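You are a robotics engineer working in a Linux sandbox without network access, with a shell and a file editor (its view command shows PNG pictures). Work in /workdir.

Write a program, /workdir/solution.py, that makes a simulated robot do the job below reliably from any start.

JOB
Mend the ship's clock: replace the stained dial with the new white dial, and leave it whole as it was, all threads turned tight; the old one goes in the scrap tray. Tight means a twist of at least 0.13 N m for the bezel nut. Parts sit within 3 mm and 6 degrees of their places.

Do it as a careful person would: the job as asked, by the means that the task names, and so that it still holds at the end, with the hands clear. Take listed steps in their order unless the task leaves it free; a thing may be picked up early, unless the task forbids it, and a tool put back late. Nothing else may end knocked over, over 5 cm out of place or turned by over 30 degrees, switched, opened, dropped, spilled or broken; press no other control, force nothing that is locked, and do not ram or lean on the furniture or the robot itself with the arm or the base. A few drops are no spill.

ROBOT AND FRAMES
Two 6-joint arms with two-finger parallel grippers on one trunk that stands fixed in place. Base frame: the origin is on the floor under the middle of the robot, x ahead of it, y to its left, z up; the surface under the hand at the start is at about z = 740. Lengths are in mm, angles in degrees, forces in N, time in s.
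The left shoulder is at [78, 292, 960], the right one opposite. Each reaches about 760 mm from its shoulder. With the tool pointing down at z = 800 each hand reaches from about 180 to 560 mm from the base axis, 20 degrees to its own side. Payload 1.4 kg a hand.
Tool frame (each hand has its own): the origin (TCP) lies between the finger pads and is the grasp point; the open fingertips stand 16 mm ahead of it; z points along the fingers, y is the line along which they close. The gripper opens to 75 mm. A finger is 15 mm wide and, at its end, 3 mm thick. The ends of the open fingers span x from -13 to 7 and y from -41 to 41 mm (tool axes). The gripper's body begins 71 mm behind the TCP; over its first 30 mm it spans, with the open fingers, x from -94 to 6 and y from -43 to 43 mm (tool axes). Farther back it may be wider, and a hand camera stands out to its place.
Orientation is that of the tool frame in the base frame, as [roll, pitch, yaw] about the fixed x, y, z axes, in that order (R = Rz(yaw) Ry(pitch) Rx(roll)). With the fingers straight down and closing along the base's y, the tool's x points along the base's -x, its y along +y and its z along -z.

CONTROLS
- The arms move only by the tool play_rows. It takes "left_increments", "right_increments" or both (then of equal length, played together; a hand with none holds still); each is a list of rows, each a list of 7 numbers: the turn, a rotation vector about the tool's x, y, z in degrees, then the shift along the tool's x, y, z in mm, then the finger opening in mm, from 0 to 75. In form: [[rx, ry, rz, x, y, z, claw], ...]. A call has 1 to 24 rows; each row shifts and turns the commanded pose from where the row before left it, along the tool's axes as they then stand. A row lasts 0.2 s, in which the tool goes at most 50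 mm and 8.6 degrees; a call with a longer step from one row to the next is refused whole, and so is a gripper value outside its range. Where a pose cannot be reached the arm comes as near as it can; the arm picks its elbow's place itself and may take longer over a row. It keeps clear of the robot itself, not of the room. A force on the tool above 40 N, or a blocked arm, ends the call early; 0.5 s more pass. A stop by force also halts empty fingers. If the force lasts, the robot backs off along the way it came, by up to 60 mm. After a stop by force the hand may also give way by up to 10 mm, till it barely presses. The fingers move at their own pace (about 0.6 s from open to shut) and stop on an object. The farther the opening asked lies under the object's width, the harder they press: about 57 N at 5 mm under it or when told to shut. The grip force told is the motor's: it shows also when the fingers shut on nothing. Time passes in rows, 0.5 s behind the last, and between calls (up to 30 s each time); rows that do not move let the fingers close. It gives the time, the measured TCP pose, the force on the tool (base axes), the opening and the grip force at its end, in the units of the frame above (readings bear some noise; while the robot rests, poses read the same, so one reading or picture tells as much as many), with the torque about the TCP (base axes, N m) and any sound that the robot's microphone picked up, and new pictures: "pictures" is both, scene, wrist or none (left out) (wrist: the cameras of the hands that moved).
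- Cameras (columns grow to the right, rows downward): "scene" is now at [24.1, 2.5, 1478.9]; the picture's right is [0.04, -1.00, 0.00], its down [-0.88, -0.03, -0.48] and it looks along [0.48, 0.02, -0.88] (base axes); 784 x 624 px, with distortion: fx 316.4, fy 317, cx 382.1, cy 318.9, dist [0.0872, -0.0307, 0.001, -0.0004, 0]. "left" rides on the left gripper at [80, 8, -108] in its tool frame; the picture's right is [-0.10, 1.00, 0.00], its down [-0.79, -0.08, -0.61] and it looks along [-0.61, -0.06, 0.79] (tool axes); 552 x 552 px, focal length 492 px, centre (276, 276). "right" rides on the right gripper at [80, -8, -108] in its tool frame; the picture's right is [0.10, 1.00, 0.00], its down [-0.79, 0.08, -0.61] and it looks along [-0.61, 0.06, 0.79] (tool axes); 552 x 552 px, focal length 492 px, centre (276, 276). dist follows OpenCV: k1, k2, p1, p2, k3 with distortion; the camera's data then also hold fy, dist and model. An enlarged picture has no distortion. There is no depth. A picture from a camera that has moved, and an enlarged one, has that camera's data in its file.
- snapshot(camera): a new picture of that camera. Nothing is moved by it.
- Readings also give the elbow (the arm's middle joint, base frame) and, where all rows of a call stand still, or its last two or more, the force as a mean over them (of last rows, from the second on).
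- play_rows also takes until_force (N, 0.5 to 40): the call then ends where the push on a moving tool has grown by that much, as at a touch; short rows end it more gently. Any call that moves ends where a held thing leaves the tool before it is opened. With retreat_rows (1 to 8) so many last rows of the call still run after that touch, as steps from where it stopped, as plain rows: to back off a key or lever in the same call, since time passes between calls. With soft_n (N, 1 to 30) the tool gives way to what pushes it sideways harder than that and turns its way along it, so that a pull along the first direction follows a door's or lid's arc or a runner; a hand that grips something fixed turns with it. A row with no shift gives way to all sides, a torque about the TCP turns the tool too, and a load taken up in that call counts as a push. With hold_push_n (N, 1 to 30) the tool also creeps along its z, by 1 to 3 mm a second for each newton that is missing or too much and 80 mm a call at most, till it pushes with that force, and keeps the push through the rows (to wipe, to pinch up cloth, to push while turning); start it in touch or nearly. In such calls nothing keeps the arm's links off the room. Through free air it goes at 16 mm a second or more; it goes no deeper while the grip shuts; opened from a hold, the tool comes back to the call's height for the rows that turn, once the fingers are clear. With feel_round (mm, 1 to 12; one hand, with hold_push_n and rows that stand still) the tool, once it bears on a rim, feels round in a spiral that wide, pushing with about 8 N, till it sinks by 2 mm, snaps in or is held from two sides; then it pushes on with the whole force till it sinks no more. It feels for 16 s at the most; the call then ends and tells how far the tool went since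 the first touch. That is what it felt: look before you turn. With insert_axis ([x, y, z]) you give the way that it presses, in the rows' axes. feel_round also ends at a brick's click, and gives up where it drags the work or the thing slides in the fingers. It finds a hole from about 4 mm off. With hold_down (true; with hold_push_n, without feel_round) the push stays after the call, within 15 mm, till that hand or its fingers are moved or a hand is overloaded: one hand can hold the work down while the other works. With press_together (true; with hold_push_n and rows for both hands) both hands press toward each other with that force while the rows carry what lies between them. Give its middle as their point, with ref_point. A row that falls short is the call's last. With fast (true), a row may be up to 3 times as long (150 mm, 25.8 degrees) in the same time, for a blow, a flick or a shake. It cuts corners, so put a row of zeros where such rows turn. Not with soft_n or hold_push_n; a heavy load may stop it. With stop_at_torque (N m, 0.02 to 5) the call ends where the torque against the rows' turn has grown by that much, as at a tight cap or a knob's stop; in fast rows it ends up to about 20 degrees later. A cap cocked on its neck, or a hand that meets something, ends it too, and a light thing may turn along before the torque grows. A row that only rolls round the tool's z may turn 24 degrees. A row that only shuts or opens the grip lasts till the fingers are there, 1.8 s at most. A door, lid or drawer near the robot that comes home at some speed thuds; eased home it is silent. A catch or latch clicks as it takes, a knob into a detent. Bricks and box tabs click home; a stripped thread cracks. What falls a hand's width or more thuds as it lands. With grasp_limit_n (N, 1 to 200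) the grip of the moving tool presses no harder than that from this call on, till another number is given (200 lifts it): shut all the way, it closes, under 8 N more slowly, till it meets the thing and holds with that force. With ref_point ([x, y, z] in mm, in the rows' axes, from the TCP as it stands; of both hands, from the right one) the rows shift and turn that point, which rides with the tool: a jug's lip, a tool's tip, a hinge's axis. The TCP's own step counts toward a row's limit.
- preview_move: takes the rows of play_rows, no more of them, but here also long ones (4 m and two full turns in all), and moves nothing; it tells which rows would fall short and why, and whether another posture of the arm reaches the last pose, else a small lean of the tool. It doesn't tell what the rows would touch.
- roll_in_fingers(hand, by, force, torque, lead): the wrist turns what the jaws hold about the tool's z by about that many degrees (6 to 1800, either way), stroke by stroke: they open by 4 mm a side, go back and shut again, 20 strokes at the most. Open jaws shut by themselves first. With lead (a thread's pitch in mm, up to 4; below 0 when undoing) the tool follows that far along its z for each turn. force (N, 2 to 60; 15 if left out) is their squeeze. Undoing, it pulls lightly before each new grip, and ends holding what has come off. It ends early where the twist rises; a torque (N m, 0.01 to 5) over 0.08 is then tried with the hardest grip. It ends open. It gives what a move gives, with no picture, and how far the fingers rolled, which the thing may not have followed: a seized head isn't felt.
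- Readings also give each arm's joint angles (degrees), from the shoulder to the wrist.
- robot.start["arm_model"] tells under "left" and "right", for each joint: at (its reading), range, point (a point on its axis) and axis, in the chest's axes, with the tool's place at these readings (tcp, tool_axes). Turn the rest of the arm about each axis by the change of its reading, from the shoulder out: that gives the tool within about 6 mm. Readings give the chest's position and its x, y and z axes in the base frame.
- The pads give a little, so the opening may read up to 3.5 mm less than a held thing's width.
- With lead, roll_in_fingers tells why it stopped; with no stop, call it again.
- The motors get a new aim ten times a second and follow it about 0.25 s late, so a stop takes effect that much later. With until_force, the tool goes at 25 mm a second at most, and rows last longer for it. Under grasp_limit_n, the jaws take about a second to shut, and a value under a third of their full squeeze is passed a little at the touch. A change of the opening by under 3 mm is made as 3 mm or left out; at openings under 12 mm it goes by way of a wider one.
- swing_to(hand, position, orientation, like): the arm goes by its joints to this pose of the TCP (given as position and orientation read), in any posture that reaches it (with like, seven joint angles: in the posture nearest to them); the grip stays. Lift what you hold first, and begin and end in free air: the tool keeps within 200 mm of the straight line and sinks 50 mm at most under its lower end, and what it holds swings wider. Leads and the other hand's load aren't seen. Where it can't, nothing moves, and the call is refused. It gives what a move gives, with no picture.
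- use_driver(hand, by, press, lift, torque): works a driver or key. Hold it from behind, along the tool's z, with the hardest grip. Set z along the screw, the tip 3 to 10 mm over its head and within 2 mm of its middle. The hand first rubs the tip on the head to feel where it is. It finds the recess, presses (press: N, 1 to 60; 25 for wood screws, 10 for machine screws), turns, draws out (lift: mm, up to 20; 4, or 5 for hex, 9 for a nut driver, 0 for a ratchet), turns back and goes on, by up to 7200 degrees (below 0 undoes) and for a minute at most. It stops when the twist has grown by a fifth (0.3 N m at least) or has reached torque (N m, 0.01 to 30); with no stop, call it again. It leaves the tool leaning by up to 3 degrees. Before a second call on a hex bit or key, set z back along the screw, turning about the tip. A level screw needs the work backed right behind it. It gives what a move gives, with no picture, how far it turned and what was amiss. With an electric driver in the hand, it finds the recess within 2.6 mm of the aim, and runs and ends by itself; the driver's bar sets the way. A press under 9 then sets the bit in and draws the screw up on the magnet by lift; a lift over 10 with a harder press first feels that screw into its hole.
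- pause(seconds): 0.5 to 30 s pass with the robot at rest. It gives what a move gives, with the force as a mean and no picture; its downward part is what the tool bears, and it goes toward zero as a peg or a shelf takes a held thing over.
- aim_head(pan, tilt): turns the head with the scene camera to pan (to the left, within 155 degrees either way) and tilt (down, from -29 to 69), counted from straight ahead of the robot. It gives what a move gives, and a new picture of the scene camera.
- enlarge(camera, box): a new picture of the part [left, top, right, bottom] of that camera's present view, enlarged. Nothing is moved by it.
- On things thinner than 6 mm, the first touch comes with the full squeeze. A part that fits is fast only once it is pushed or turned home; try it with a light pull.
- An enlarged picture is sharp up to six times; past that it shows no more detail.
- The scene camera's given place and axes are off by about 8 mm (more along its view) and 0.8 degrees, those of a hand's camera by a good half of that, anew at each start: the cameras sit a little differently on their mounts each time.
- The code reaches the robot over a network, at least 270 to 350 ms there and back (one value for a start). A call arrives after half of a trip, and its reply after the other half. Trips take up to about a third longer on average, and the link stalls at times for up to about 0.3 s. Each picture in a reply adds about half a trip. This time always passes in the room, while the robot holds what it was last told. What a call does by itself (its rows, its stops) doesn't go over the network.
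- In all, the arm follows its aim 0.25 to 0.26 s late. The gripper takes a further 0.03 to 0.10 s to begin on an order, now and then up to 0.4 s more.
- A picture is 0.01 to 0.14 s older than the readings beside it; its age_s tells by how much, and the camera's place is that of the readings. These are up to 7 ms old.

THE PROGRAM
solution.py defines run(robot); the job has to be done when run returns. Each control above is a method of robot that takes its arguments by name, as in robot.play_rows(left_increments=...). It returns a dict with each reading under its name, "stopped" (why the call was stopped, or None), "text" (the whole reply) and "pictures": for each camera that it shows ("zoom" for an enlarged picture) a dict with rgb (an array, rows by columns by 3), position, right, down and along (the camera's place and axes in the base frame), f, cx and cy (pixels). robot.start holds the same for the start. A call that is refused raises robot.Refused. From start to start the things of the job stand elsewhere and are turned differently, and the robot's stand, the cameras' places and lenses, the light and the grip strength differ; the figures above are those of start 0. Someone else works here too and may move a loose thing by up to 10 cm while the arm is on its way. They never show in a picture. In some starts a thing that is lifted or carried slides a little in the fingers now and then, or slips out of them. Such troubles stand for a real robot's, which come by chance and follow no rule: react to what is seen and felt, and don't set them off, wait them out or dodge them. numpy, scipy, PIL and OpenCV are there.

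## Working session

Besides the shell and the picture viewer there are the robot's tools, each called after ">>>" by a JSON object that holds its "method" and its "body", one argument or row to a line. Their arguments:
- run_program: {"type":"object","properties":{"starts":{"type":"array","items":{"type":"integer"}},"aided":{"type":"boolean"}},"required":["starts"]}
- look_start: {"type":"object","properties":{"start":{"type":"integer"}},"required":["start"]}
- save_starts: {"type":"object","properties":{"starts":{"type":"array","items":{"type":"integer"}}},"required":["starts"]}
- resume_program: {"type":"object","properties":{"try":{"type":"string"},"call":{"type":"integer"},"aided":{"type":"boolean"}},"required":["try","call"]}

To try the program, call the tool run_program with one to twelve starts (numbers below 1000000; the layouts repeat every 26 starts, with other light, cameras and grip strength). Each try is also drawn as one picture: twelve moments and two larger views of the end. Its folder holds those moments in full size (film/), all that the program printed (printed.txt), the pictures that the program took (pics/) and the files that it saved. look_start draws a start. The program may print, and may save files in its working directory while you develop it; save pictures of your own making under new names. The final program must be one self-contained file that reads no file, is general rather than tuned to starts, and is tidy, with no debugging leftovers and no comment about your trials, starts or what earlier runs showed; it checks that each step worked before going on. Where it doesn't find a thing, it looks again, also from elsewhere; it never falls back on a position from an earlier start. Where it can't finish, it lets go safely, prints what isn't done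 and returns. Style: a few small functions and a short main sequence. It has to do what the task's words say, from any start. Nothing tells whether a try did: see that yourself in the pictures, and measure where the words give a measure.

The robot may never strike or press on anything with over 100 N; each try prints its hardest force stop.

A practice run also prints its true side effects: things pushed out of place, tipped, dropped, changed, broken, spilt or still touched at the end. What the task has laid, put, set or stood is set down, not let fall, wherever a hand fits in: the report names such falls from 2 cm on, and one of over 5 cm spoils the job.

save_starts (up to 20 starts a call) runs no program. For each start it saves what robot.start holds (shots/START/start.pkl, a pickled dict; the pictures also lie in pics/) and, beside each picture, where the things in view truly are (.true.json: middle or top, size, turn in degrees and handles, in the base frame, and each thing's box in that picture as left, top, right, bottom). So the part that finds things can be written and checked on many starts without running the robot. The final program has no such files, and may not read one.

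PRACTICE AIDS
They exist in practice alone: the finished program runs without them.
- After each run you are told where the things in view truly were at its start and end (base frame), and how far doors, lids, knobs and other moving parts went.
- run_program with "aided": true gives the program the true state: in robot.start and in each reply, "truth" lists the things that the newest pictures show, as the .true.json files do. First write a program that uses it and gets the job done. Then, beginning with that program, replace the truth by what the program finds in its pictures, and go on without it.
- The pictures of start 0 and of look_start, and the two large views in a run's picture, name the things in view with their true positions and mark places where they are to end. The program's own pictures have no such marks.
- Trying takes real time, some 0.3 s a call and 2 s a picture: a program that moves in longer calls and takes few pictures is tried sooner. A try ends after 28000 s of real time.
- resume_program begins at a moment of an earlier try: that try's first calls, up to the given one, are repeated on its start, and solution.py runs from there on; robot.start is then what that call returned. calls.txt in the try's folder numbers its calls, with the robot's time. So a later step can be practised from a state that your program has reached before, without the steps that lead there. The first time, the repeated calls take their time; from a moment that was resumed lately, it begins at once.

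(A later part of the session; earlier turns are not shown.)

```bash
cd /workdir; for r in 024_start0 024_start11 024_start20; do echo == $r; grep -E "DROPPED|SEEK|RECOVERED|^[a-z_]+: |GAVE|left the tool|STEP|\] (take|drag)|Trace" runs/$r/log.txt | sed -E 's/ +/ /g; s/ [0-9]+s [0-9]+r\]/]/; s/ rel\[.*tip/ tip/; s/ aim-read.* w / w /' | cut -c1-150 | awk 'NR>4' | head -75; done
```

```text
== 024_start0
[108] take bezel tip [326.52 47.96 69.41] head -62.4 z [ 0.04 -0.21] w 6.0 56.6
[124] take minute hand tip [375.67 77.35 59.78] head -67.4 z [0.47 1.33] w 11.6 57.0
[128] DROPPED minute hand [342.73 70.08] 0
[136] SEEK minute hand [329.67 66.12 790.99] yaw -49 tilt 1 ASTRAY [('minute hand', [338, 56, 799], -77, 0)]
[146] take minute hand tip [332.77 65.03 47.64] head -59.1 z [-0.19 0.99] w 11.0 57.7
[155] SEEK minute hand [312.04 268.26 731.64] yaw 0 tilt 0 [('minute hand', [326, 271, 744], -28, 0)]
[155] RECOVERED [('minute hand', [326, 271, 744], -28, 0)]
[163] take minute hand tip [310.92 267.33 -0.33] head -10.3 z [-0.44 0.72] w 11.0 57.0
[167] DROPPED minute hand [322.26 78.38] 0
[175] SEEK minute hand [335.66 76.78 793.88] yaw 151 tilt 90 ASTRAY [('minute hand', [342, 74, 795], -62, 16)]
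recover: the minute hand is not in its place
[188] SEEK minute hand [352.74 57.86 738.25] yaw -32 tilt 0 [('minute hand', [342, 74, 795], -62, 16)]
[188] RECOVERED [('minute hand', [342, 74, 795], -62, 16)]
carry: no grip serves for the minute hand
[196] SEEK minute hand [324.45 39.55 745.01] yaw -45 tilt 88 ASTRAY [('minute hand', [342, 74, 795], -62, 16)]
recover: the minute hand is out of reach
[214] SEEK minute hand [404.12 128.71 745.37] yaw -23 tilt 88 ASTRAY [('minute hand', [342, 74, 795], -62, 16)]
recover: the minute hand is out of reach
[224] SEEK minute hand [333.31 78.22 784.41] yaw -33 tilt 10 ASTRAY [('minute hand', [342, 74, 795], -62, 16)]
recover: the minute hand is out of reach
[224] NOT RECOVERED
[232] take hour hand tip [376.62 75.65 46.38] head 27.2 z [-0.18 -0.01] w 11.6 56.7
[237] DROPPED hour hand [406.32 83.27] 0
[245] SEEK hour hand [388.91 74.06 782.07] yaw -23 tilt 0 ASTRAY [('hour hand', [397, 76, 790], -165, 0)]
[260] SEEK hour hand [394.72 71.94 780.25] yaw -23 tilt 1 ASTRAY [('hour hand', [401, 75, 790], -166, 0)]
[260] drag hour hand
[275] SEEK hour hand [395.1 71.44 779.68] yaw -23 tilt 1 ASTRAY [('hour hand', [401, 74, 790], -166, 0)]
[275] drag hour hand
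[290] SEEK hour hand [395.44 71.46 779.82] yaw -23 tilt 1 ASTRAY [('hour hand', [401, 74, 790], -166, 0)]
[290] drag hour hand
[305] SEEK hour hand [395.28 72.18 780.08] yaw -23 tilt 0 ASTRAY [('hour hand', [401, 74, 790], -166, 0)]
[305] drag hour hand
[320] SEEK hour hand [395.25 71.13 780.27] yaw -23 tilt 1 ASTRAY [('hour hand', [402, 74, 790], -166, 0)]
[320] drag hour hand
[335] SEEK hour hand [395.44 70.85 779.69] yaw -23 tilt 1 ASTRAY [('hour hand', [402, 74, 790], -166, 0)]
[335] drag hour hand
recover: the hour hand does not stand upright
[343] SEEK hour hand [396.58 71.24 779.35] yaw -23 tilt 1 ASTRAY [('hour hand', [402, 74, 790], -166, 0)]
[358] SEEK hour hand [395.97 71.21 779.91] yaw -23 tilt 1 ASTRAY [('hour hand', [402, 74, 790], -166, 0)]
[358] drag hour hand
[373] SEEK hour hand [396.61 71.32 779.56] yaw -22 tilt 1 ASTRAY [('hour hand', [402, 74, 790], -166, 0)]
[373] drag hour hand
[388] SEEK hour hand [395.95 70.96 780.33] yaw -23 tilt 0 ASTRAY [('hour hand', [402, 74, 790], -166, 0)]
[388] drag hour hand
[404] SEEK hour hand [396. 70.41 779.48] yaw -23 tilt 0 ASTRAY [('hour hand', [402, 74, 790], -166, 0)]
[404] drag hour hand
[420] SEEK hour hand [395.98 71.1 779.87] yaw -23 tilt 1 ASTRAY [('hour hand', [402, 74, 790], -166, 0)]
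[420] drag hour hand
[435] SEEK hour hand [396.38 71.3 779.66] yaw -23 tilt 1 ASTRAY [('hour hand', [402, 74, 790], -166, 0)]
[435] drag hour hand
recover: the hour hand does not stand upright
[443] SEEK hour hand [396.75 71.07 778.96] yaw -23 tilt 1 ASTRAY [('hour hand', [402, 74, 790], -166, 0)]
[458] SEEK hour hand [395.97 70.62 779.47] yaw -23 tilt 1 ASTRAY [('hour hand', [402, 74, 790], -166, 0)]
[458] drag hour hand
[473] SEEK hour hand [395.99 70.3 780.52] yaw -23 tilt 0 ASTRAY [('hour hand', [402, 74, 790], -166, 0)]
[473] drag hour hand
[488] SEEK hour hand [396.55 71.23 779.86] yaw -23 tilt 0 ASTRAY [('hour hand', [402, 74, 790], -166, 0)]
[488] drag hour hand
[503] SEEK hour hand [396.22 71.29 779.78] yaw -23 tilt 1 ASTRAY [('hour hand', [402, 74, 790], -166, 0)]
[503] drag hour hand
[519] SEEK hour hand [395.41 70.43 780.36] yaw -24 tilt 1 ASTRAY [('hour hand', [402, 74, 790], -166, 0)]
[519] drag hour hand
[534] SEEK hour hand [397.11 71.38 780.16] yaw -24 tilt 0 ASTRAY [('hour hand', [402, 74, 790], -166, 0)]
[534] drag hour hand
recover: the hour hand does not stand upright
[534] NOT RECOVERED
[541] take stained dial tip [347.44 38.52 47.6 ] head -39.1 z [0.07 0.3 ] w 2.8 57.4
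[546] DROPPED stained dial [333.41 62.36] 0
[602] SEEK stained dial [341.31 80.33 873.48] yaw -111 tilt 1 [('stained dial', [331, 61, 810], -113, 27)]
recover: the stained dial is lost
[658] SEEK stained dial [341.31 80.33 873.48] yaw -111 tilt 1 [('stained dial', [331, 61, 810], -113, 27)]
recover: the stained dial is lost
[692] SEEK stained dial [514.41 96.52 829.2 ] yaw -111 tilt 36 ASTRAY [('stained dial', [331, 61, 810], -113, 27)]
recover: no grip serves for the stained dial
[692] NOT RECOVERED
== 024_start11
[108] take bezel tip [353.3 97.73 69.44] head -35.0 z [-0.04 -0.07] w 6.2 49.6
[124] take minute hand tip [321.79 49.55 59.31] head -44.8 z [-0.05 -0.01] w 11.0 49.9
[128] DROPPED minute hand [322.96 69.01] 0
[136] SEEK minute hand [334.11 68.24 781.6 ] yaw -38 tilt 3 ASTRAY [('minute hand', [338, 62, 789], -66, 0)]
[151] SEEK minute hand [332.55 67.8 783.2 ] yaw -38 tilt 1 ASTRAY [('minute hand', [338, 62, 789], -66, 0)]
[151] drag minute hand
[166] SEEK minute hand [333.93 68.57 781.68] yaw -38 tilt 2 ASTRAY [('minute hand', [338, 63, 789], -66, 0)]
[166] drag minute hand
[179] SEEK minute hand [321.84 50.19 796. ] yaw -35 tilt 0 home [('minute hand', [338, 63, 789], -66, 0)]
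[179] drag minute hand
[179] RECOVERED [('minute hand', [338, 63, 789], -66, 0)]
carry: the fingers have missed the minute hand
[195] SEEK minute hand [334.13 67.82 782.27] yaw -38 tilt 2 ASTRAY [('minute hand', [338, 63, 789], -66, 0)]
[208] SEEK minute hand [321.68 50.17 796. ] yaw -35 tilt 0 home [('minute hand', [338, 62, 789], -67, 0)]
[208] drag minute hand
[208] RECOVERED [('minute hand', [338, 62, 789], -67, 0)]
carry: the fingers have missed the minute hand
[222] SEEK minute hand [322.01 50.05 796. ] yaw -35 tilt 0 home [('minute hand', [338, 62, 789], -67, 0)]
[222] RECOVERED [('minute hand', [338, 62, 789], -67, 0)]
carry: no grip serves for the hour hand
[228] SEEK hour hand [321.96 49.89 787. ] yaw 80 tilt 0 home [('hour hand', [315, 63, 792], -63, 0)]
[228] RECOVERED [('hour hand', [315, 63, 792], -63, 0)]
carry: no grip serves for the hour hand
[234] SEEK hour hand [321.64 50.12 787. ] yaw 81 tilt 0 home [('hour hand', [315, 63, 792], -63, 0)]
[234] RECOVERED [('hour hand', [315, 63, 792], -63, 0)]
[241] take stained dial tip [346.68 88.85 46.86] head -35.0 z [-0.02 0.22] w 2.4 50.2
[251] GAVE UP the stained dial does not come up
== 024_start20
[73] SEEK bezel nut [393.48 128.51 821. ] yaw -26 tilt 0 home [('bezel nut', [459, 196, 746], 157, 0), ('bezel nut', [393, 127, 827], -95, 0), ('bezel
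 [80 play_rows] stopped in row 10 (left hand): the held thing left the tool; the commanded pose is now the measured one
[80] stroke False [408.91 129.94 87.3 ] 23 0.0 stopped in row 10 (left hand): the held thing left the tool; the commanded pose is now the measured one
unscrew: stopped in row 10 (left hand): the held thing left the tool; the commanded pose is now the measured one
[87] SEEK bezel nut [392.36 128.2 821. ] yaw -25 tilt 0 home [('bezel nut', [459, 196, 746], 157, 0), ('bezel nut', [392, 127, 827], -107, 0), ('bezel
[103] STEP 2 unscrew bezel nut
[134] STEP 3 take_off bezel
[141] take bezel tip [441.74 125.88 67.85] head -10.7 z [-0.72 -0.38] w 6.7 59.9
[157] take minute hand tip [433.08 70.02 59.62] head -5.2 z [ 0.23 -0.18] w 10.9 59.5
[165] DROPPED minute hand [449.41 53.37] 0
[173] SEEK minute hand [436.33 55.66 794.56] yaw -23 tilt 173 ASTRAY [('minute hand', [449, 48, 794], -54, 13)]
[188] SEEK minute hand [436.03 55.44 793.83] yaw -23 tilt 178 ASTRAY [('minute hand', [449, 48, 794], -54, 13)]
[188] drag minute hand
[203] SEEK minute hand [436.14 55.72 794.03] yaw -22 tilt 177 ASTRAY [('minute hand', [449, 48, 794], -53, 13)]
[203] drag minute hand
recover: the minute hand is not in its place
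[214] SEEK minute hand [436.93 51.64 789.77] yaw -26 tilt 95 ASTRAY [('minute hand', [449, 48, 794], -53, 13)]
recover: the minute hand is not in its place
[225] SEEK minute hand [435.45 58.17 797.52] yaw -22 tilt 173 ASTRAY [('minute hand', [449, 48, 794], -53, 13)]
[240] SEEK minute hand [433.09 69.64 796. ] yaw 4 tilt 0 home [('minute hand', [449, 48, 794], -52, 13)]
[240] drag minute hand
[240] RECOVERED [('minute hand', [449, 48, 794], -52, 13)]
carry: the fingers have missed the minute hand
[256] SEEK minute hand [437.08 54.55 794.27] yaw -21 tilt 171 ASTRAY [('minute hand', [449, 48, 794], -52, 13)]
[271] SEEK minute hand [433.16 69.62 796. ] yaw 4 tilt 0 home [('minute hand', [449, 48, 794], -52, 13)]
[271] drag minute hand
[271] RECOVERED [('minute hand', [449, 48, 794], -52, 13)]
carry: the fingers have missed the minute hand
[287] SEEK minute hand [436.57 55.38 794.6 ] yaw -21 tilt 172 ASTRAY [('minute hand', [449, 48, 794], -52, 13)]
[303] SEEK minute hand [437.75 54.74 792.25] yaw -20 tilt 178 ASTRAY [('minute hand', [450, 48, 794], -51, 13)]
[303] drag minute hand
[318] SEEK minute hand [435.18 56.12 796.36] yaw -21 tilt 177 ASTRAY [('minute hand', [450, 48, 794], -51, 13)]
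[318] drag minute hand
[334] SEEK minute hand [436.11 56. 794.92] yaw -20 tilt 178 ASTRAY [('minute hand', [450, 48, 794], -50, 13)]
[334] drag minute hand
[349] SEEK minute hand [438.68 50.98 788.04] yaw -24 tilt 94 ASTRAY [('minute hand', [450, 48, 794], -50, 13)]
[349] drag minute hand
[364] SEEK minute hand [439.29 50.61 788.06] yaw -24 tilt 94 ASTRAY [('minute hand', [450, 48, 794], -50, 13)]
[364] drag minute hand
recover: the minute hand is not in its place
[375] SEEK minute hand [439.64 50.24 787.35] yaw -25 tilt 93 ASTRAY [('minute hand', [450, 48, 794], -50, 13)]
recover: the minute hand is not in its place
[386] SEEK minute hand [437.49 54.84 793.07] yaw -20 tilt 178 ASTRAY [('minute hand', [450, 48, 794], -50, 13)]
[402] SEEK minute hand [437.59 54.18 792.49] yaw -19 tilt 179 ASTRAY [('minute hand', [450, 48, 794], -50, 13)]
[402] drag minute hand
recover: the minute hand is not in its place
[404] NOT RECOVERED
[412] take hour hand tip [431.72 71.35 47.57] head -70.6 z [ 5.14 -15.27] w 11.6 59.6
[420] DROPPED hour hand [449.11 67.65] 0
[428] SEEK hour hand [462.67 63.99 782.35] yaw 155 tilt 3 ASTRAY [('hour hand', [444, 71, 790], 9, 0)]
[444] SEEK hour hand [461.25 64.56 782.4 ] yaw 155 tilt 3 ASTRAY [('hour hand', [444, 71, 790], 9, 0)]
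[444] drag hour hand
[460] SEEK hour hand [460.41 64.82 783.42] yaw 155 tilt 4 ASTRAY [('hour hand', [444, 72, 790], 9, 0)]
[460] drag hour hand
[476] SEEK hour hand [459.43 65.02 783.49] yaw 155 tilt 4 ASTRAY [('hour hand', [443, 72, 790], 9, 0)]
[476] drag hour hand
[492] SEEK hour hand [459.97 65.2 783.34] yaw 155 tilt 4 ASTRAY [('hour hand', [443, 72, 790], 9, 0)]
[492] drag hour hand
[507] SEEK hour hand [459.66 65.13 783.34] yaw 154 tilt 4 ASTRAY [('hour hand', [443, 72, 790], 9, 0)]
[507] drag hour hand
[523] SEEK hour hand [459.95 65.26 782.81] yaw 155 tilt 4 ASTRAY [('hour hand', [443, 72, 790], 9, 0)]
[523] drag hour hand
recover: the hour hand does not stand upright
[531] SEEK hour hand [459.56 65.37 783.51] yaw 155 tilt 4 ASTRAY [('hour hand', [443, 72, 790], 9, 0)]
[546] SEEK hour hand [460.09 65.6 782.73] yaw 154 tilt 3 ASTRAY [('hour hand', [443, 72, 790], 9, 0)]
[546] drag hour hand
[561] SEEK hour hand [460.75 64.78 783.48] yaw 154 tilt 4 ASTRAY [('hour hand', [443, 72, 790], 9, 0)]
[561] drag hour hand
[577] SEEK hour hand [459.59 64.7 783.39] yaw 154 tilt 3 ASTRAY [('hour hand', [443, 72, 790], 9, 0)]
[577] drag hour hand
[594] SEEK hour hand [459.79 65.9 782.8 ] yaw 154 tilt 4 ASTRAY [('hour hand', [442, 72, 790], 9, 0)]
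[594] drag hour hand
[609] SEEK hour hand [459.5 65.19 782.21] yaw 154 tilt 4 ASTRAY [('hour hand', [442, 72, 790], 9, 0)]
[609] drag hour hand
[625] SEEK hour hand [459.62 65.4 783.18] yaw 154 tilt 3 ASTRAY [('hour hand', [442, 72, 790], 9, 0)]
```

```bash
cd /workdir && wc -l src/*.py && cat src/a_geom.py src/b_shapes.py src/c_vision.py
```

```text
   82 src/a_geom.py
  121 src/b_shapes.py
  129 src/c_vision.py
  247 src/d_arm.py
   68 src/e_table.py
  540 src/f_job.py
  118 src/g_nut.py
  116 src/h_main.py
 1421 total
"""Mend the ship's clock: take it apart, change the dial and build it up again.

The arms' readings are off by millimetres and degrees, so every part is found by fitting its
outline to a hand camera's picture, and each such fit also corrects the joint angles of that arm.
Poses are 4 x 4 matrices in the base frame; lengths are in mm, angles in degrees.
"""
from functools import lru_cache
from itertools import islice, product

import cv2
import numpy as np
from numpy.linalg import inv, norm
from scipy.ndimage import maximum_filter1d
from scipy.optimize import lsq_linear
from scipy.spatial.transform import Rotation

TABLE = 740.0
TIP = 16.0  # the fingertips stand this far ahead of the TCP


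class Trouble(Exception):
    """A step has not worked."""


# ---------------------------------------------------------------- poses

def frame(shift=(0, 0, 0), turn=(0, 0, 0)):
    T = np.eye(4)
    T[:3, :3] = cv2.Rodrigues(np.radians(np.array(turn, float)))[0]
    T[:3, 3] = shift
    return T


def unframe(T):
    return np.r_[T[:3, 3], Rotation.from_matrix(T[:3, :3]).as_rotvec(degrees=True)]


def flat(x, y, z, yaw=0):
    return frame((x, y, z), (0, 0, yaw))


def attitude(T):
    return frame(-T[:3, 3]) @ T


def up(height):
    return frame((0, 0, height))


def apply(T, points):
    return np.asarray(points) @ T[:3, :3].T + T[:3, 3]


def bearing(vector):
    return np.degrees(np.arctan2(vector[1], vector[0]))


def yaw_of(T):
    return bearing(T[:3, 0])


def tilt_of(T):
    return np.degrees(np.arccos(np.clip(T[2, 2], -1, 1)))


def wrap(angle):
    return (angle + 180) % 360 - 180


def polar(radius, angle):
    return radius * np.array([np.cos(np.radians(angle)), np.sin(np.radians(angle))])


def tips_at(point, heading, lean=0):
    """The tool pose with the fingertips at point, the camera facing heading and the fingers leaning that way."""
    return flat(*point, heading) @ frame(turn=(0, 180 - lean, 0)) @ up(-TIP)


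def heading_of(tool):
    return bearing(tool[:3, 1]) - 90


# ---------------------------------------------------------------- the parts' shapes

def ring(x, y, radius, z, start=0, sweep=360):
    """Edge points (place and direction) on a level circle."""
    count = int(max(40, 2.5 * radius) * sweep / 360 + 1)
    cos, sin = polar(1, start + sweep * (np.arange(count) + 0.5) / count)
    return np.c_[x + radius * cos, y + radius * sin, np.full(count, z), -sin, cos, 0 * cos]


def path(*corners, gap=2.0):
    """Edge points on straight lines from corner to corner."""
    pieces = []
    for a, b in zip(np.array(corners, float), np.array(corners[1:], float)):
        count = int(norm(b - a) / gap + 1)
        pieces.append(np.c_[a + np.outer((np.arange(count) + 0.5) / count, b - a), np.tile((b - a) / norm(b - a), (count, 1))])
    return np.vstack(pieces)


class Shape:
    """Edges, upright cylinders (x, y, radius, low, high) whose sides show, and tubes (with a bore) that hide edges."""

    def __init__(self, edges, sides=(), tubes=()):
        self.edges, self.sides, self.tubes = np.vstack(edges), list(sides), list(tubes)
        self.middle = self.edges[:, :3].mean(0)

    def __add__(self, other):
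        return Shape([self.edges, other.edges], self.sides + other.sides, self.tubes + other.tubes)

    def placed(self, T):
        def shifted(x, y, radius, low, high, *bore):
            x, y, z = apply(T, (x, y, 0))
            return (x, y, radius, low + z, high + z, *bore)
        edges = np.c_[apply(T, self.edges[:, :3]), self.edges[:, 3:] @ T[:3, :3].T]
        return Shape([edges], [shifted(*s) for s in self.sides], [shifted(*t) for t in self.tubes])

    def behind(self, other):
        return Shape([self.edges], self.sides, self.tubes + other.tubes)

    def lowest(self, T):
        return apply(T, self.edges[:, :3])[:, 2].min()

    def grounded(self, T):
        """T's attitude, with the shape's lowest point at height 0."""
        return up(-self.lowest(attitude(T))) @ attitude(T)

    def holds(self, points, margin):
        """Which points lie in the tubes, widened by margin."""
        inside = np.zeros(points.shape[:-1], bool)
        for x, y, radius, low, high, bore in self.tubes:
            off = (points[..., 0] - x) ** 2 + (points[..., 1] - y) ** 2
            inside |= ((off < (radius + margin) ** 2) & (off >= (bore and max(0, bore - margin)) ** 2)
                       & (points[..., 2] > low - 0.01) & (points[..., 2] < high - 0.3))
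        return inside

    def seen(self, T):
        """The edge points that a camera sees, if T is the shape's pose in its frame."""
        eye, edges = inv(T)[:3, 3], [self.edges]
        for x, y, radius, low, high in self.sides:
            away = eye[:2] - (x, y)
            for sign in (-1, 1):
                foot = polar(radius, bearing(away) + sign * np.degrees(np.arccos(min(1, radius / norm(away))))) + (x, y)
                edges.append(path((*foot, low), (*foot, high), gap=np.clip((high - low) / 8, 0.7, 3)))
        edges = np.vstack(edges)
        rays = eye - edges[:, :3]
        rays = edges[:, None, :3] + (rays / norm(rays, axis=1)[:, None])[:, None] * np.r_[0:16:0.8, 16:110:2.5][:, None]
        return edges[~self.holds(rays, -0.3).any(1)]


def fingers(opening):
    """The outline of both fingers in the tool frame."""
    one = np.vstack([path((6.85, 2.26, 16.1), (6.7, 7.4, -11.55), (6.5, 16.55, -32.85)),
                     path((4.7, 0.13, 15.7), (-4.4, 0.18, 15.7), (-16.7, 0.14, 1.95), (-26.4, 0.72, -9)),
                     path((5.96, 0.08, 15.5), (6.4, 2.3, 16.07), gap=0.6)]) + [0, opening / 2, 0, 0, 0, 0]
    return Shape([one, one * [1, -1, 1, 1, -1, 1]])


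FINGER_HULLS = (np.array([(6.4, 0, 16), (6.9, 2.3, 16.1), (-4.4, 0, 16), (6.7, 7.4, -11.5), (8, 0, -11.5), (-27, 0, -9)]),
                np.array([(6.7, 7.4, -11.5), (8, 0, -11.5), (-27, 0, -9), (6.5, 34, -70), (10, 0, -70), (-72, 0, -70)]))
PALM = np.array([(6, -70, -58), (6, 70, -58), (6, -70, -110), (6, 70, -110)])


@lru_cache
def hand_points(opening):
    """Points all over the fingers and what they sweep, the body, the camera and its line of sight, in the tool frame."""
    points = [(x, side * y, TIP - h) for h in range(0, 110, 5) for x in np.arange(7, -8 - 0.9 * h, -6) for side in (-1, 1)
              for y in np.linspace(opening / 2 * (h < 10), opening / 2 + 2.5 + 0.3 * h, 5)]
    points += [(x, y, -80) for x in range(20, 111, 15) for y in (-30, 0, 30)]
    return np.array(points + [(80 * k, 0, TIP - 124 * k) for k in np.arange(0.2, 1, 0.05)])


def clock_hand(height, bore, *blade):
    """A hand along x: its hub, and a blade with these corners (length, half width)."""
    outline = [path(*[(x, side * y, 1.2) for x, y in blade], gap=0.8) for side in (-1, 1)]
    return Shape([ring(0, 0, 6, height - 0.2), ring(0, 0, 6.05, 0.2), ring(0, 0, bore, height), ring(0, 0, bore, -0.1), *outline],
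                 [(0, 0, 6.05, 1, height)], [(0, 0, 6, 0, height, 0)])


# The clock's frame: origin on the table under the arbor, y towards XII. A part's origin is under its middle.
POST_ANGLES = (30, 150, 270)
POSTS = [polar(71, a) for a in POST_ANGLES]
DOTS = [polar(36, a) for a in (20, 140, 260)] + [(6.5, 18.6), (-16, -6), (15, -18.5)]
CASE = Shape([ring(0, 0, 70.2, 3.8, a + 10, 100) for a in POST_ANGLES]
             + [ring(*p, 11.1, 3.8, a - 80, 160) for p, a in zip(POSTS, POST_ANGLES)]
             + [ring(0, 82.7, 10, 3.8, -30, 240), ring(0, 82.7, 5, 3.8), ring(0, 0, 59.7, 43.9), ring(0, 0, 46, 44.1)]
             + [ring(*p, 3, 44.1)[::2] for p in DOTS] + [ring(*p, 4, 69.8)[::2] for p in POSTS],
             [(0, 0, 60, 10, 43)] + [side for p in POSTS for side in ((*p, 4.05, 8, 68), (*p, 2.45, 72, 85))],
             [(0, 0, 69.3, 0, 3.5, 0), (0, 0, 59.8, 0, 44, 0), (0, 0, 2.9, 44, 55, 0), (0, 82.7, 9.5, 0, 3.5, 5.5)]
             + [tube for p in POSTS for tube in ((*p, 4.1, 0, 70, 0), (*p, 2.4, 70, 86, 0))])
DIAL = Shape([ring(0, 0, 48, 11.3), ring(0, 0, 44.9, 10.8), ring(0, 0, 5.25, 1.5)], [],
             [(0, 0, 48, 0, 11, 45), (0, 0, 48, -1.6, 1.5, 5.3)])
HOUR = clock_hand(9, 3.1, (6, 1.3), (15, 1.2), (17.8, 4.1), (21, 4.1), (29, 0))
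MINUTE = clock_hand(8, 1.75, (6, 1.5), (28, 1.9), (40, 0.2))
BEZEL = Shape([ring(0, 0, 59.9, 30.7), ring(0, 0, 53.4, 30.8), ring(0, 0, 60.05, 1.2)]
              + [ring(*p, 9, 31.7, a - 90, 180) for p, a in zip(POSTS, POST_ANGLES)], [(0, 0, 60, 2, 30)],
              [(0, 0, 59.8, 0, 30.7, 53.5)] + [(*(k * p), 8.5, 26, 31.5, 0) for p in POSTS for k in (0.88, 1)])
NUT = Shape([ring(0, 0, radius, z) for radius, z in ((9.9, 13), (9.9, 4), (6.9, 0.2), (2.75, 13), (2.75, -0.1))],
            [(0, 0, 9.9, 4, 13), (0, 0, 6.9, 0, 4)], [(0, 0, 9.85, 4, 13, 0), (0, 0, 6.9, 0, 4.3, 0)])
TRAY = Shape([path((-60, 74.5, 16), (60, 74.5, 16))], [], [(x, 72, 5, 0, 16, 0) for x in range(-72, 72, 9)])
TRAY = sum((TRAY.placed(flat(0, 0, 0, a)) for a in (90, 180, 270)), TRAY)


# ---------------------------------------------------------------- fitting outlines to pictures

class View:
    """A picture, its colour gradients and the pixels that no finger covers."""

    def __init__(self, picture):
        self.rgb, self.f = picture['rgb'], picture['f']
        self.centre = np.array([picture['cx'], picture['cy']]) - 0.5
        self.camera = frame(picture['position'])
        axes = np.array([picture[k] for k in ('right', 'down', 'along')]).T
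        self.camera[:3, :3] = Rotation.from_matrix(axes).as_matrix()
        r, g, b = cv2.split(np.log(cv2.GaussianBlur(self.rgb.astype(np.float32), (0, 0), 0.8) + 20))
        self.colour = np.dstack([(r + g + b) / 3, 2 * (r - g), 0.75 * (r + g - 2 * b)])
        self.gx = cv2.Sobel(self.colour, cv2.CV_32F, 1, 0) / 8
        self.gy = cv2.Sobel(self.colour, cv2.CV_32F, 0, 1) / 8
        self.free = np.ones(self.rgb.shape[:2], np.uint8)

    def pixels(self, points):
        return points[..., :2] / np.maximum(points[..., 2:], 1) * self.f + self.centre

    def cover(self, points, margin):
        """Mark the hull of these points (camera frame) as hidden."""
        hull = cv2.convexHull(np.clip(self.pixels(points), -8000, 8000).round().astype(np.int32))
        cv2.fillConvexPoly(self.free, hull, 0)
        cv2.polylines(self.free, [hull], True, 0, 2 * margin + 1)

    def shows(self, uv):
        height, width = self.free.shape
        col, row = np.clip(uv, 0, [width - 1, height - 1]).astype(int).T
        return (uv > 3).all(1) & (uv < [width - 4, height - 4]).all(1) & (self.free[row, col] > 0)

    def project(self, T, edges):
        """The pixels of edge points, and the edges' normals in the picture."""
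        points = apply(T, edges[:, :3])
        uv = self.pixels(points)
        along = self.pixels(points + 0.1 * edges[:, 3:] @ T[:3, :3].T) - uv
        return uv, along[:, ::-1] * [-1, 1] / (norm(along, axis=1)[:, None] + 1e-9)

    def match(self, uv, normals, reach):
        """How far along each normal the best edge lies, and how clear it is."""
        steps = np.arange(-2 * reach, 2 * reach + 1) / 2
        slope = 0
        for side in (-1.5, 0, 1.5):
            at = (uv + side * normals[:, ::-1] * [1, -1])[:, None] + normals[:, None] * steps[:, None]
            gx, gy = (cv2.remap(g, at.astype(np.float32), None, cv2.INTER_LINEAR) for g in (self.gx, self.gy))
            slope = slope + (gx * normals[:, None, :1] + gy * normals[:, None, 1:]) / 3
        g = norm(slope, axis=2)
        peak = np.pad((g[:, 1:-1] >= g[:, 2:]) & (g[:, 1:-1] > g[:, :-2]), ((0, 0), (1, 1)))
        k = np.argmax(peak * g / (g + 0.08) * np.exp(-0.5 * (steps / (0.6 * reach)) ** 2), 1).clip(1, len(steps) - 2)
        i = np.arange(len(k))
        a, b, c = g[i, k - 1], g[i, k], g[i, k + 1]
        offset = steps[k] + 0.25 * np.clip((a - c) / np.minimum(a - 2 * b + c, -1e-6), -1, 1)
        return offset, peak[i, k] * b ** 2 / (b ** 2 + 0.03 ** 2)


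def search(view, shape, guesses, span):
    """Slide each guessed pose (camera frame) over the picture by up to span mm; returns scores and poses."""
    depth = apply(guesses[0], shape.middle)[2]
    span = span * view.f / depth
    step = int(np.clip(span / 25 + 1.5, 2, 5))
    total = np.sqrt((view.gx ** 2 + view.gy ** 2).sum(2)) + 1e-6
    maps = []
    for cos, sin in polar(1, np.arange(8) * 22.5).T.astype(np.float32):
        g = norm(view.gx * cos + view.gy * sin, axis=2)
        m = cv2.dilate((g / total) ** 6 * g / (g + 0.04), np.ones((2 * step - 1,) * 2))
        maps.append(np.pad(np.where(view.free, cv2.GaussianBlur(m, (0, 0), 0.6 * step), 0.3), 1, constant_values=0.3))
    maps, shifts, found = np.array(maps, np.float32), np.arange(-int(span / step), span / step + 0.1).astype(int) * step, []
    for T in guesses:
        edges = shape.seen(T)
        uv, normals = view.project(T, edges[::len(edges) // 400 + 1])
        way = np.round(bearing(normals.T) / 22.5).astype(int) % 8
        cols, rows = (np.clip(uv[:, [k]].round().astype(int) + 1 + shifts, 0, maps.shape[2 - k] - 1) for k in (0, 1))
        score = maps[way[:, None, None], rows[:, :, None], cols[:, None, :]].mean(0)
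        row, col = np.unravel_index(score.argmax(), score.shape)
        found.append((score.max(), frame(np.array([shifts[col], shifts[row], 0]) * depth / view.f) @ T))
    return found


def fit(view, shape, pose, sigma, x, T):
    """From x and T on, find the x (0 give or take sigma) for which pose(x) lays the shape on the picture's edges.

    Returns how clear an edge each visible point of the outline has under it, and x.
    """
    prior = np.diag(np.array(sigma, float) ** -2)
    for reach in (0, 0, 8, 6, 4, 3, 2, 2):
        edges = shape.seen(T)
        edges = edges[view.shows(view.project(T, edges)[0])]
        if len(edges) < 12:
            return np.zeros(1), x
        uv, normals = view.project(T, edges)
        offset, weight = view.match(uv, normals, reach) if reach else (0, np.ones(len(uv)))
        here, *moved = (((view.pixels(apply(pose(x + d), edges[:, :3])) - uv) * normals).sum(1)
                        for d in np.vstack([0 * x, 1e-3 * np.eye(len(x))]))
        J, step = (np.array(moved) - here).T / 1e-3, 0 * x
        for _ in range(6):
            miss = offset - here - J @ step
            w = weight / (1 + (miss / (0.2 * reach + 0.2)) ** 2) ** 2 / 3 if reach else weight
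            step = np.linalg.solve(J.T @ (J * w[:, None]) + prior, J.T @ (w * (offset - here)) - prior @ x)
        x = x + step
        T = pose(x)
    return weight * (abs(miss) < 1.3), x


def locate(view, shape, pose, sigma, span, variants=((),), tries=1):
    """Search and fit; returns the share of the outline that fits, and x. Each variant is an x to begin the search with."""
    starts = [np.pad(np.array(x, float), (0, len(sigma) - len(x))) for x in variants]
    found = sorted(zip(search(view, shape, [pose(x) for x in starts], span), starts), key=lambda item: -item[0][0])
    fits = [(score, *fit(view, shape, pose, sigma, x, T)) for (score, T), x in found[:tries]]
    _, hits, x = max(fits, key=lambda item: item[0] * item[1].sum())
    return hits.mean(), x


def dial_turn(view, T, widest):
    """By how much, up to widest, the dial's numerals and ticks are turned from its pose T (camera frame)."""
    angles = np.arange(1440) / 4

    def ink(radii):
        uv = view.pixels(apply(T, np.array([np.c_[polar(r, angles).T, 0 * angles + 1.5] for r in radii])))
        light = cv2.remap(view.colour[..., 0], uv.astype(np.float32), None, cv2.INTER_LINEAR).mean(0)
        dark = (maximum_filter1d(light, 90, mode='wrap') - light) * (shown := view.shows(uv.reshape(-1, 2)).reshape(len(radii), -1).all(0))
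        return (dark - dark.sum() / max(1, shown.sum())) * shown

    widths = np.array([2.2, 4.4, 6.5, 8.7, 4, 6.2, 8.3, 10.5, 6.2, 4, 6.2, 8.3])
    numerals = (abs(wrap(angles[:, None] - 60 + 30 * np.arange(12))) < 0.8 * widths).any(1)
    turns, dark = np.arange(-widest, widest, 0.25), ink(np.arange(29, 37))
    turn = turns[np.argmax([np.roll(numerals, int(4 * t)) @ dark for t in turns])]
    return turn + np.angle(ink(np.arange(41.3, 43.3, 0.5)) @ np.exp(60j * np.radians(angles - turn)), deg=True) / 60
```

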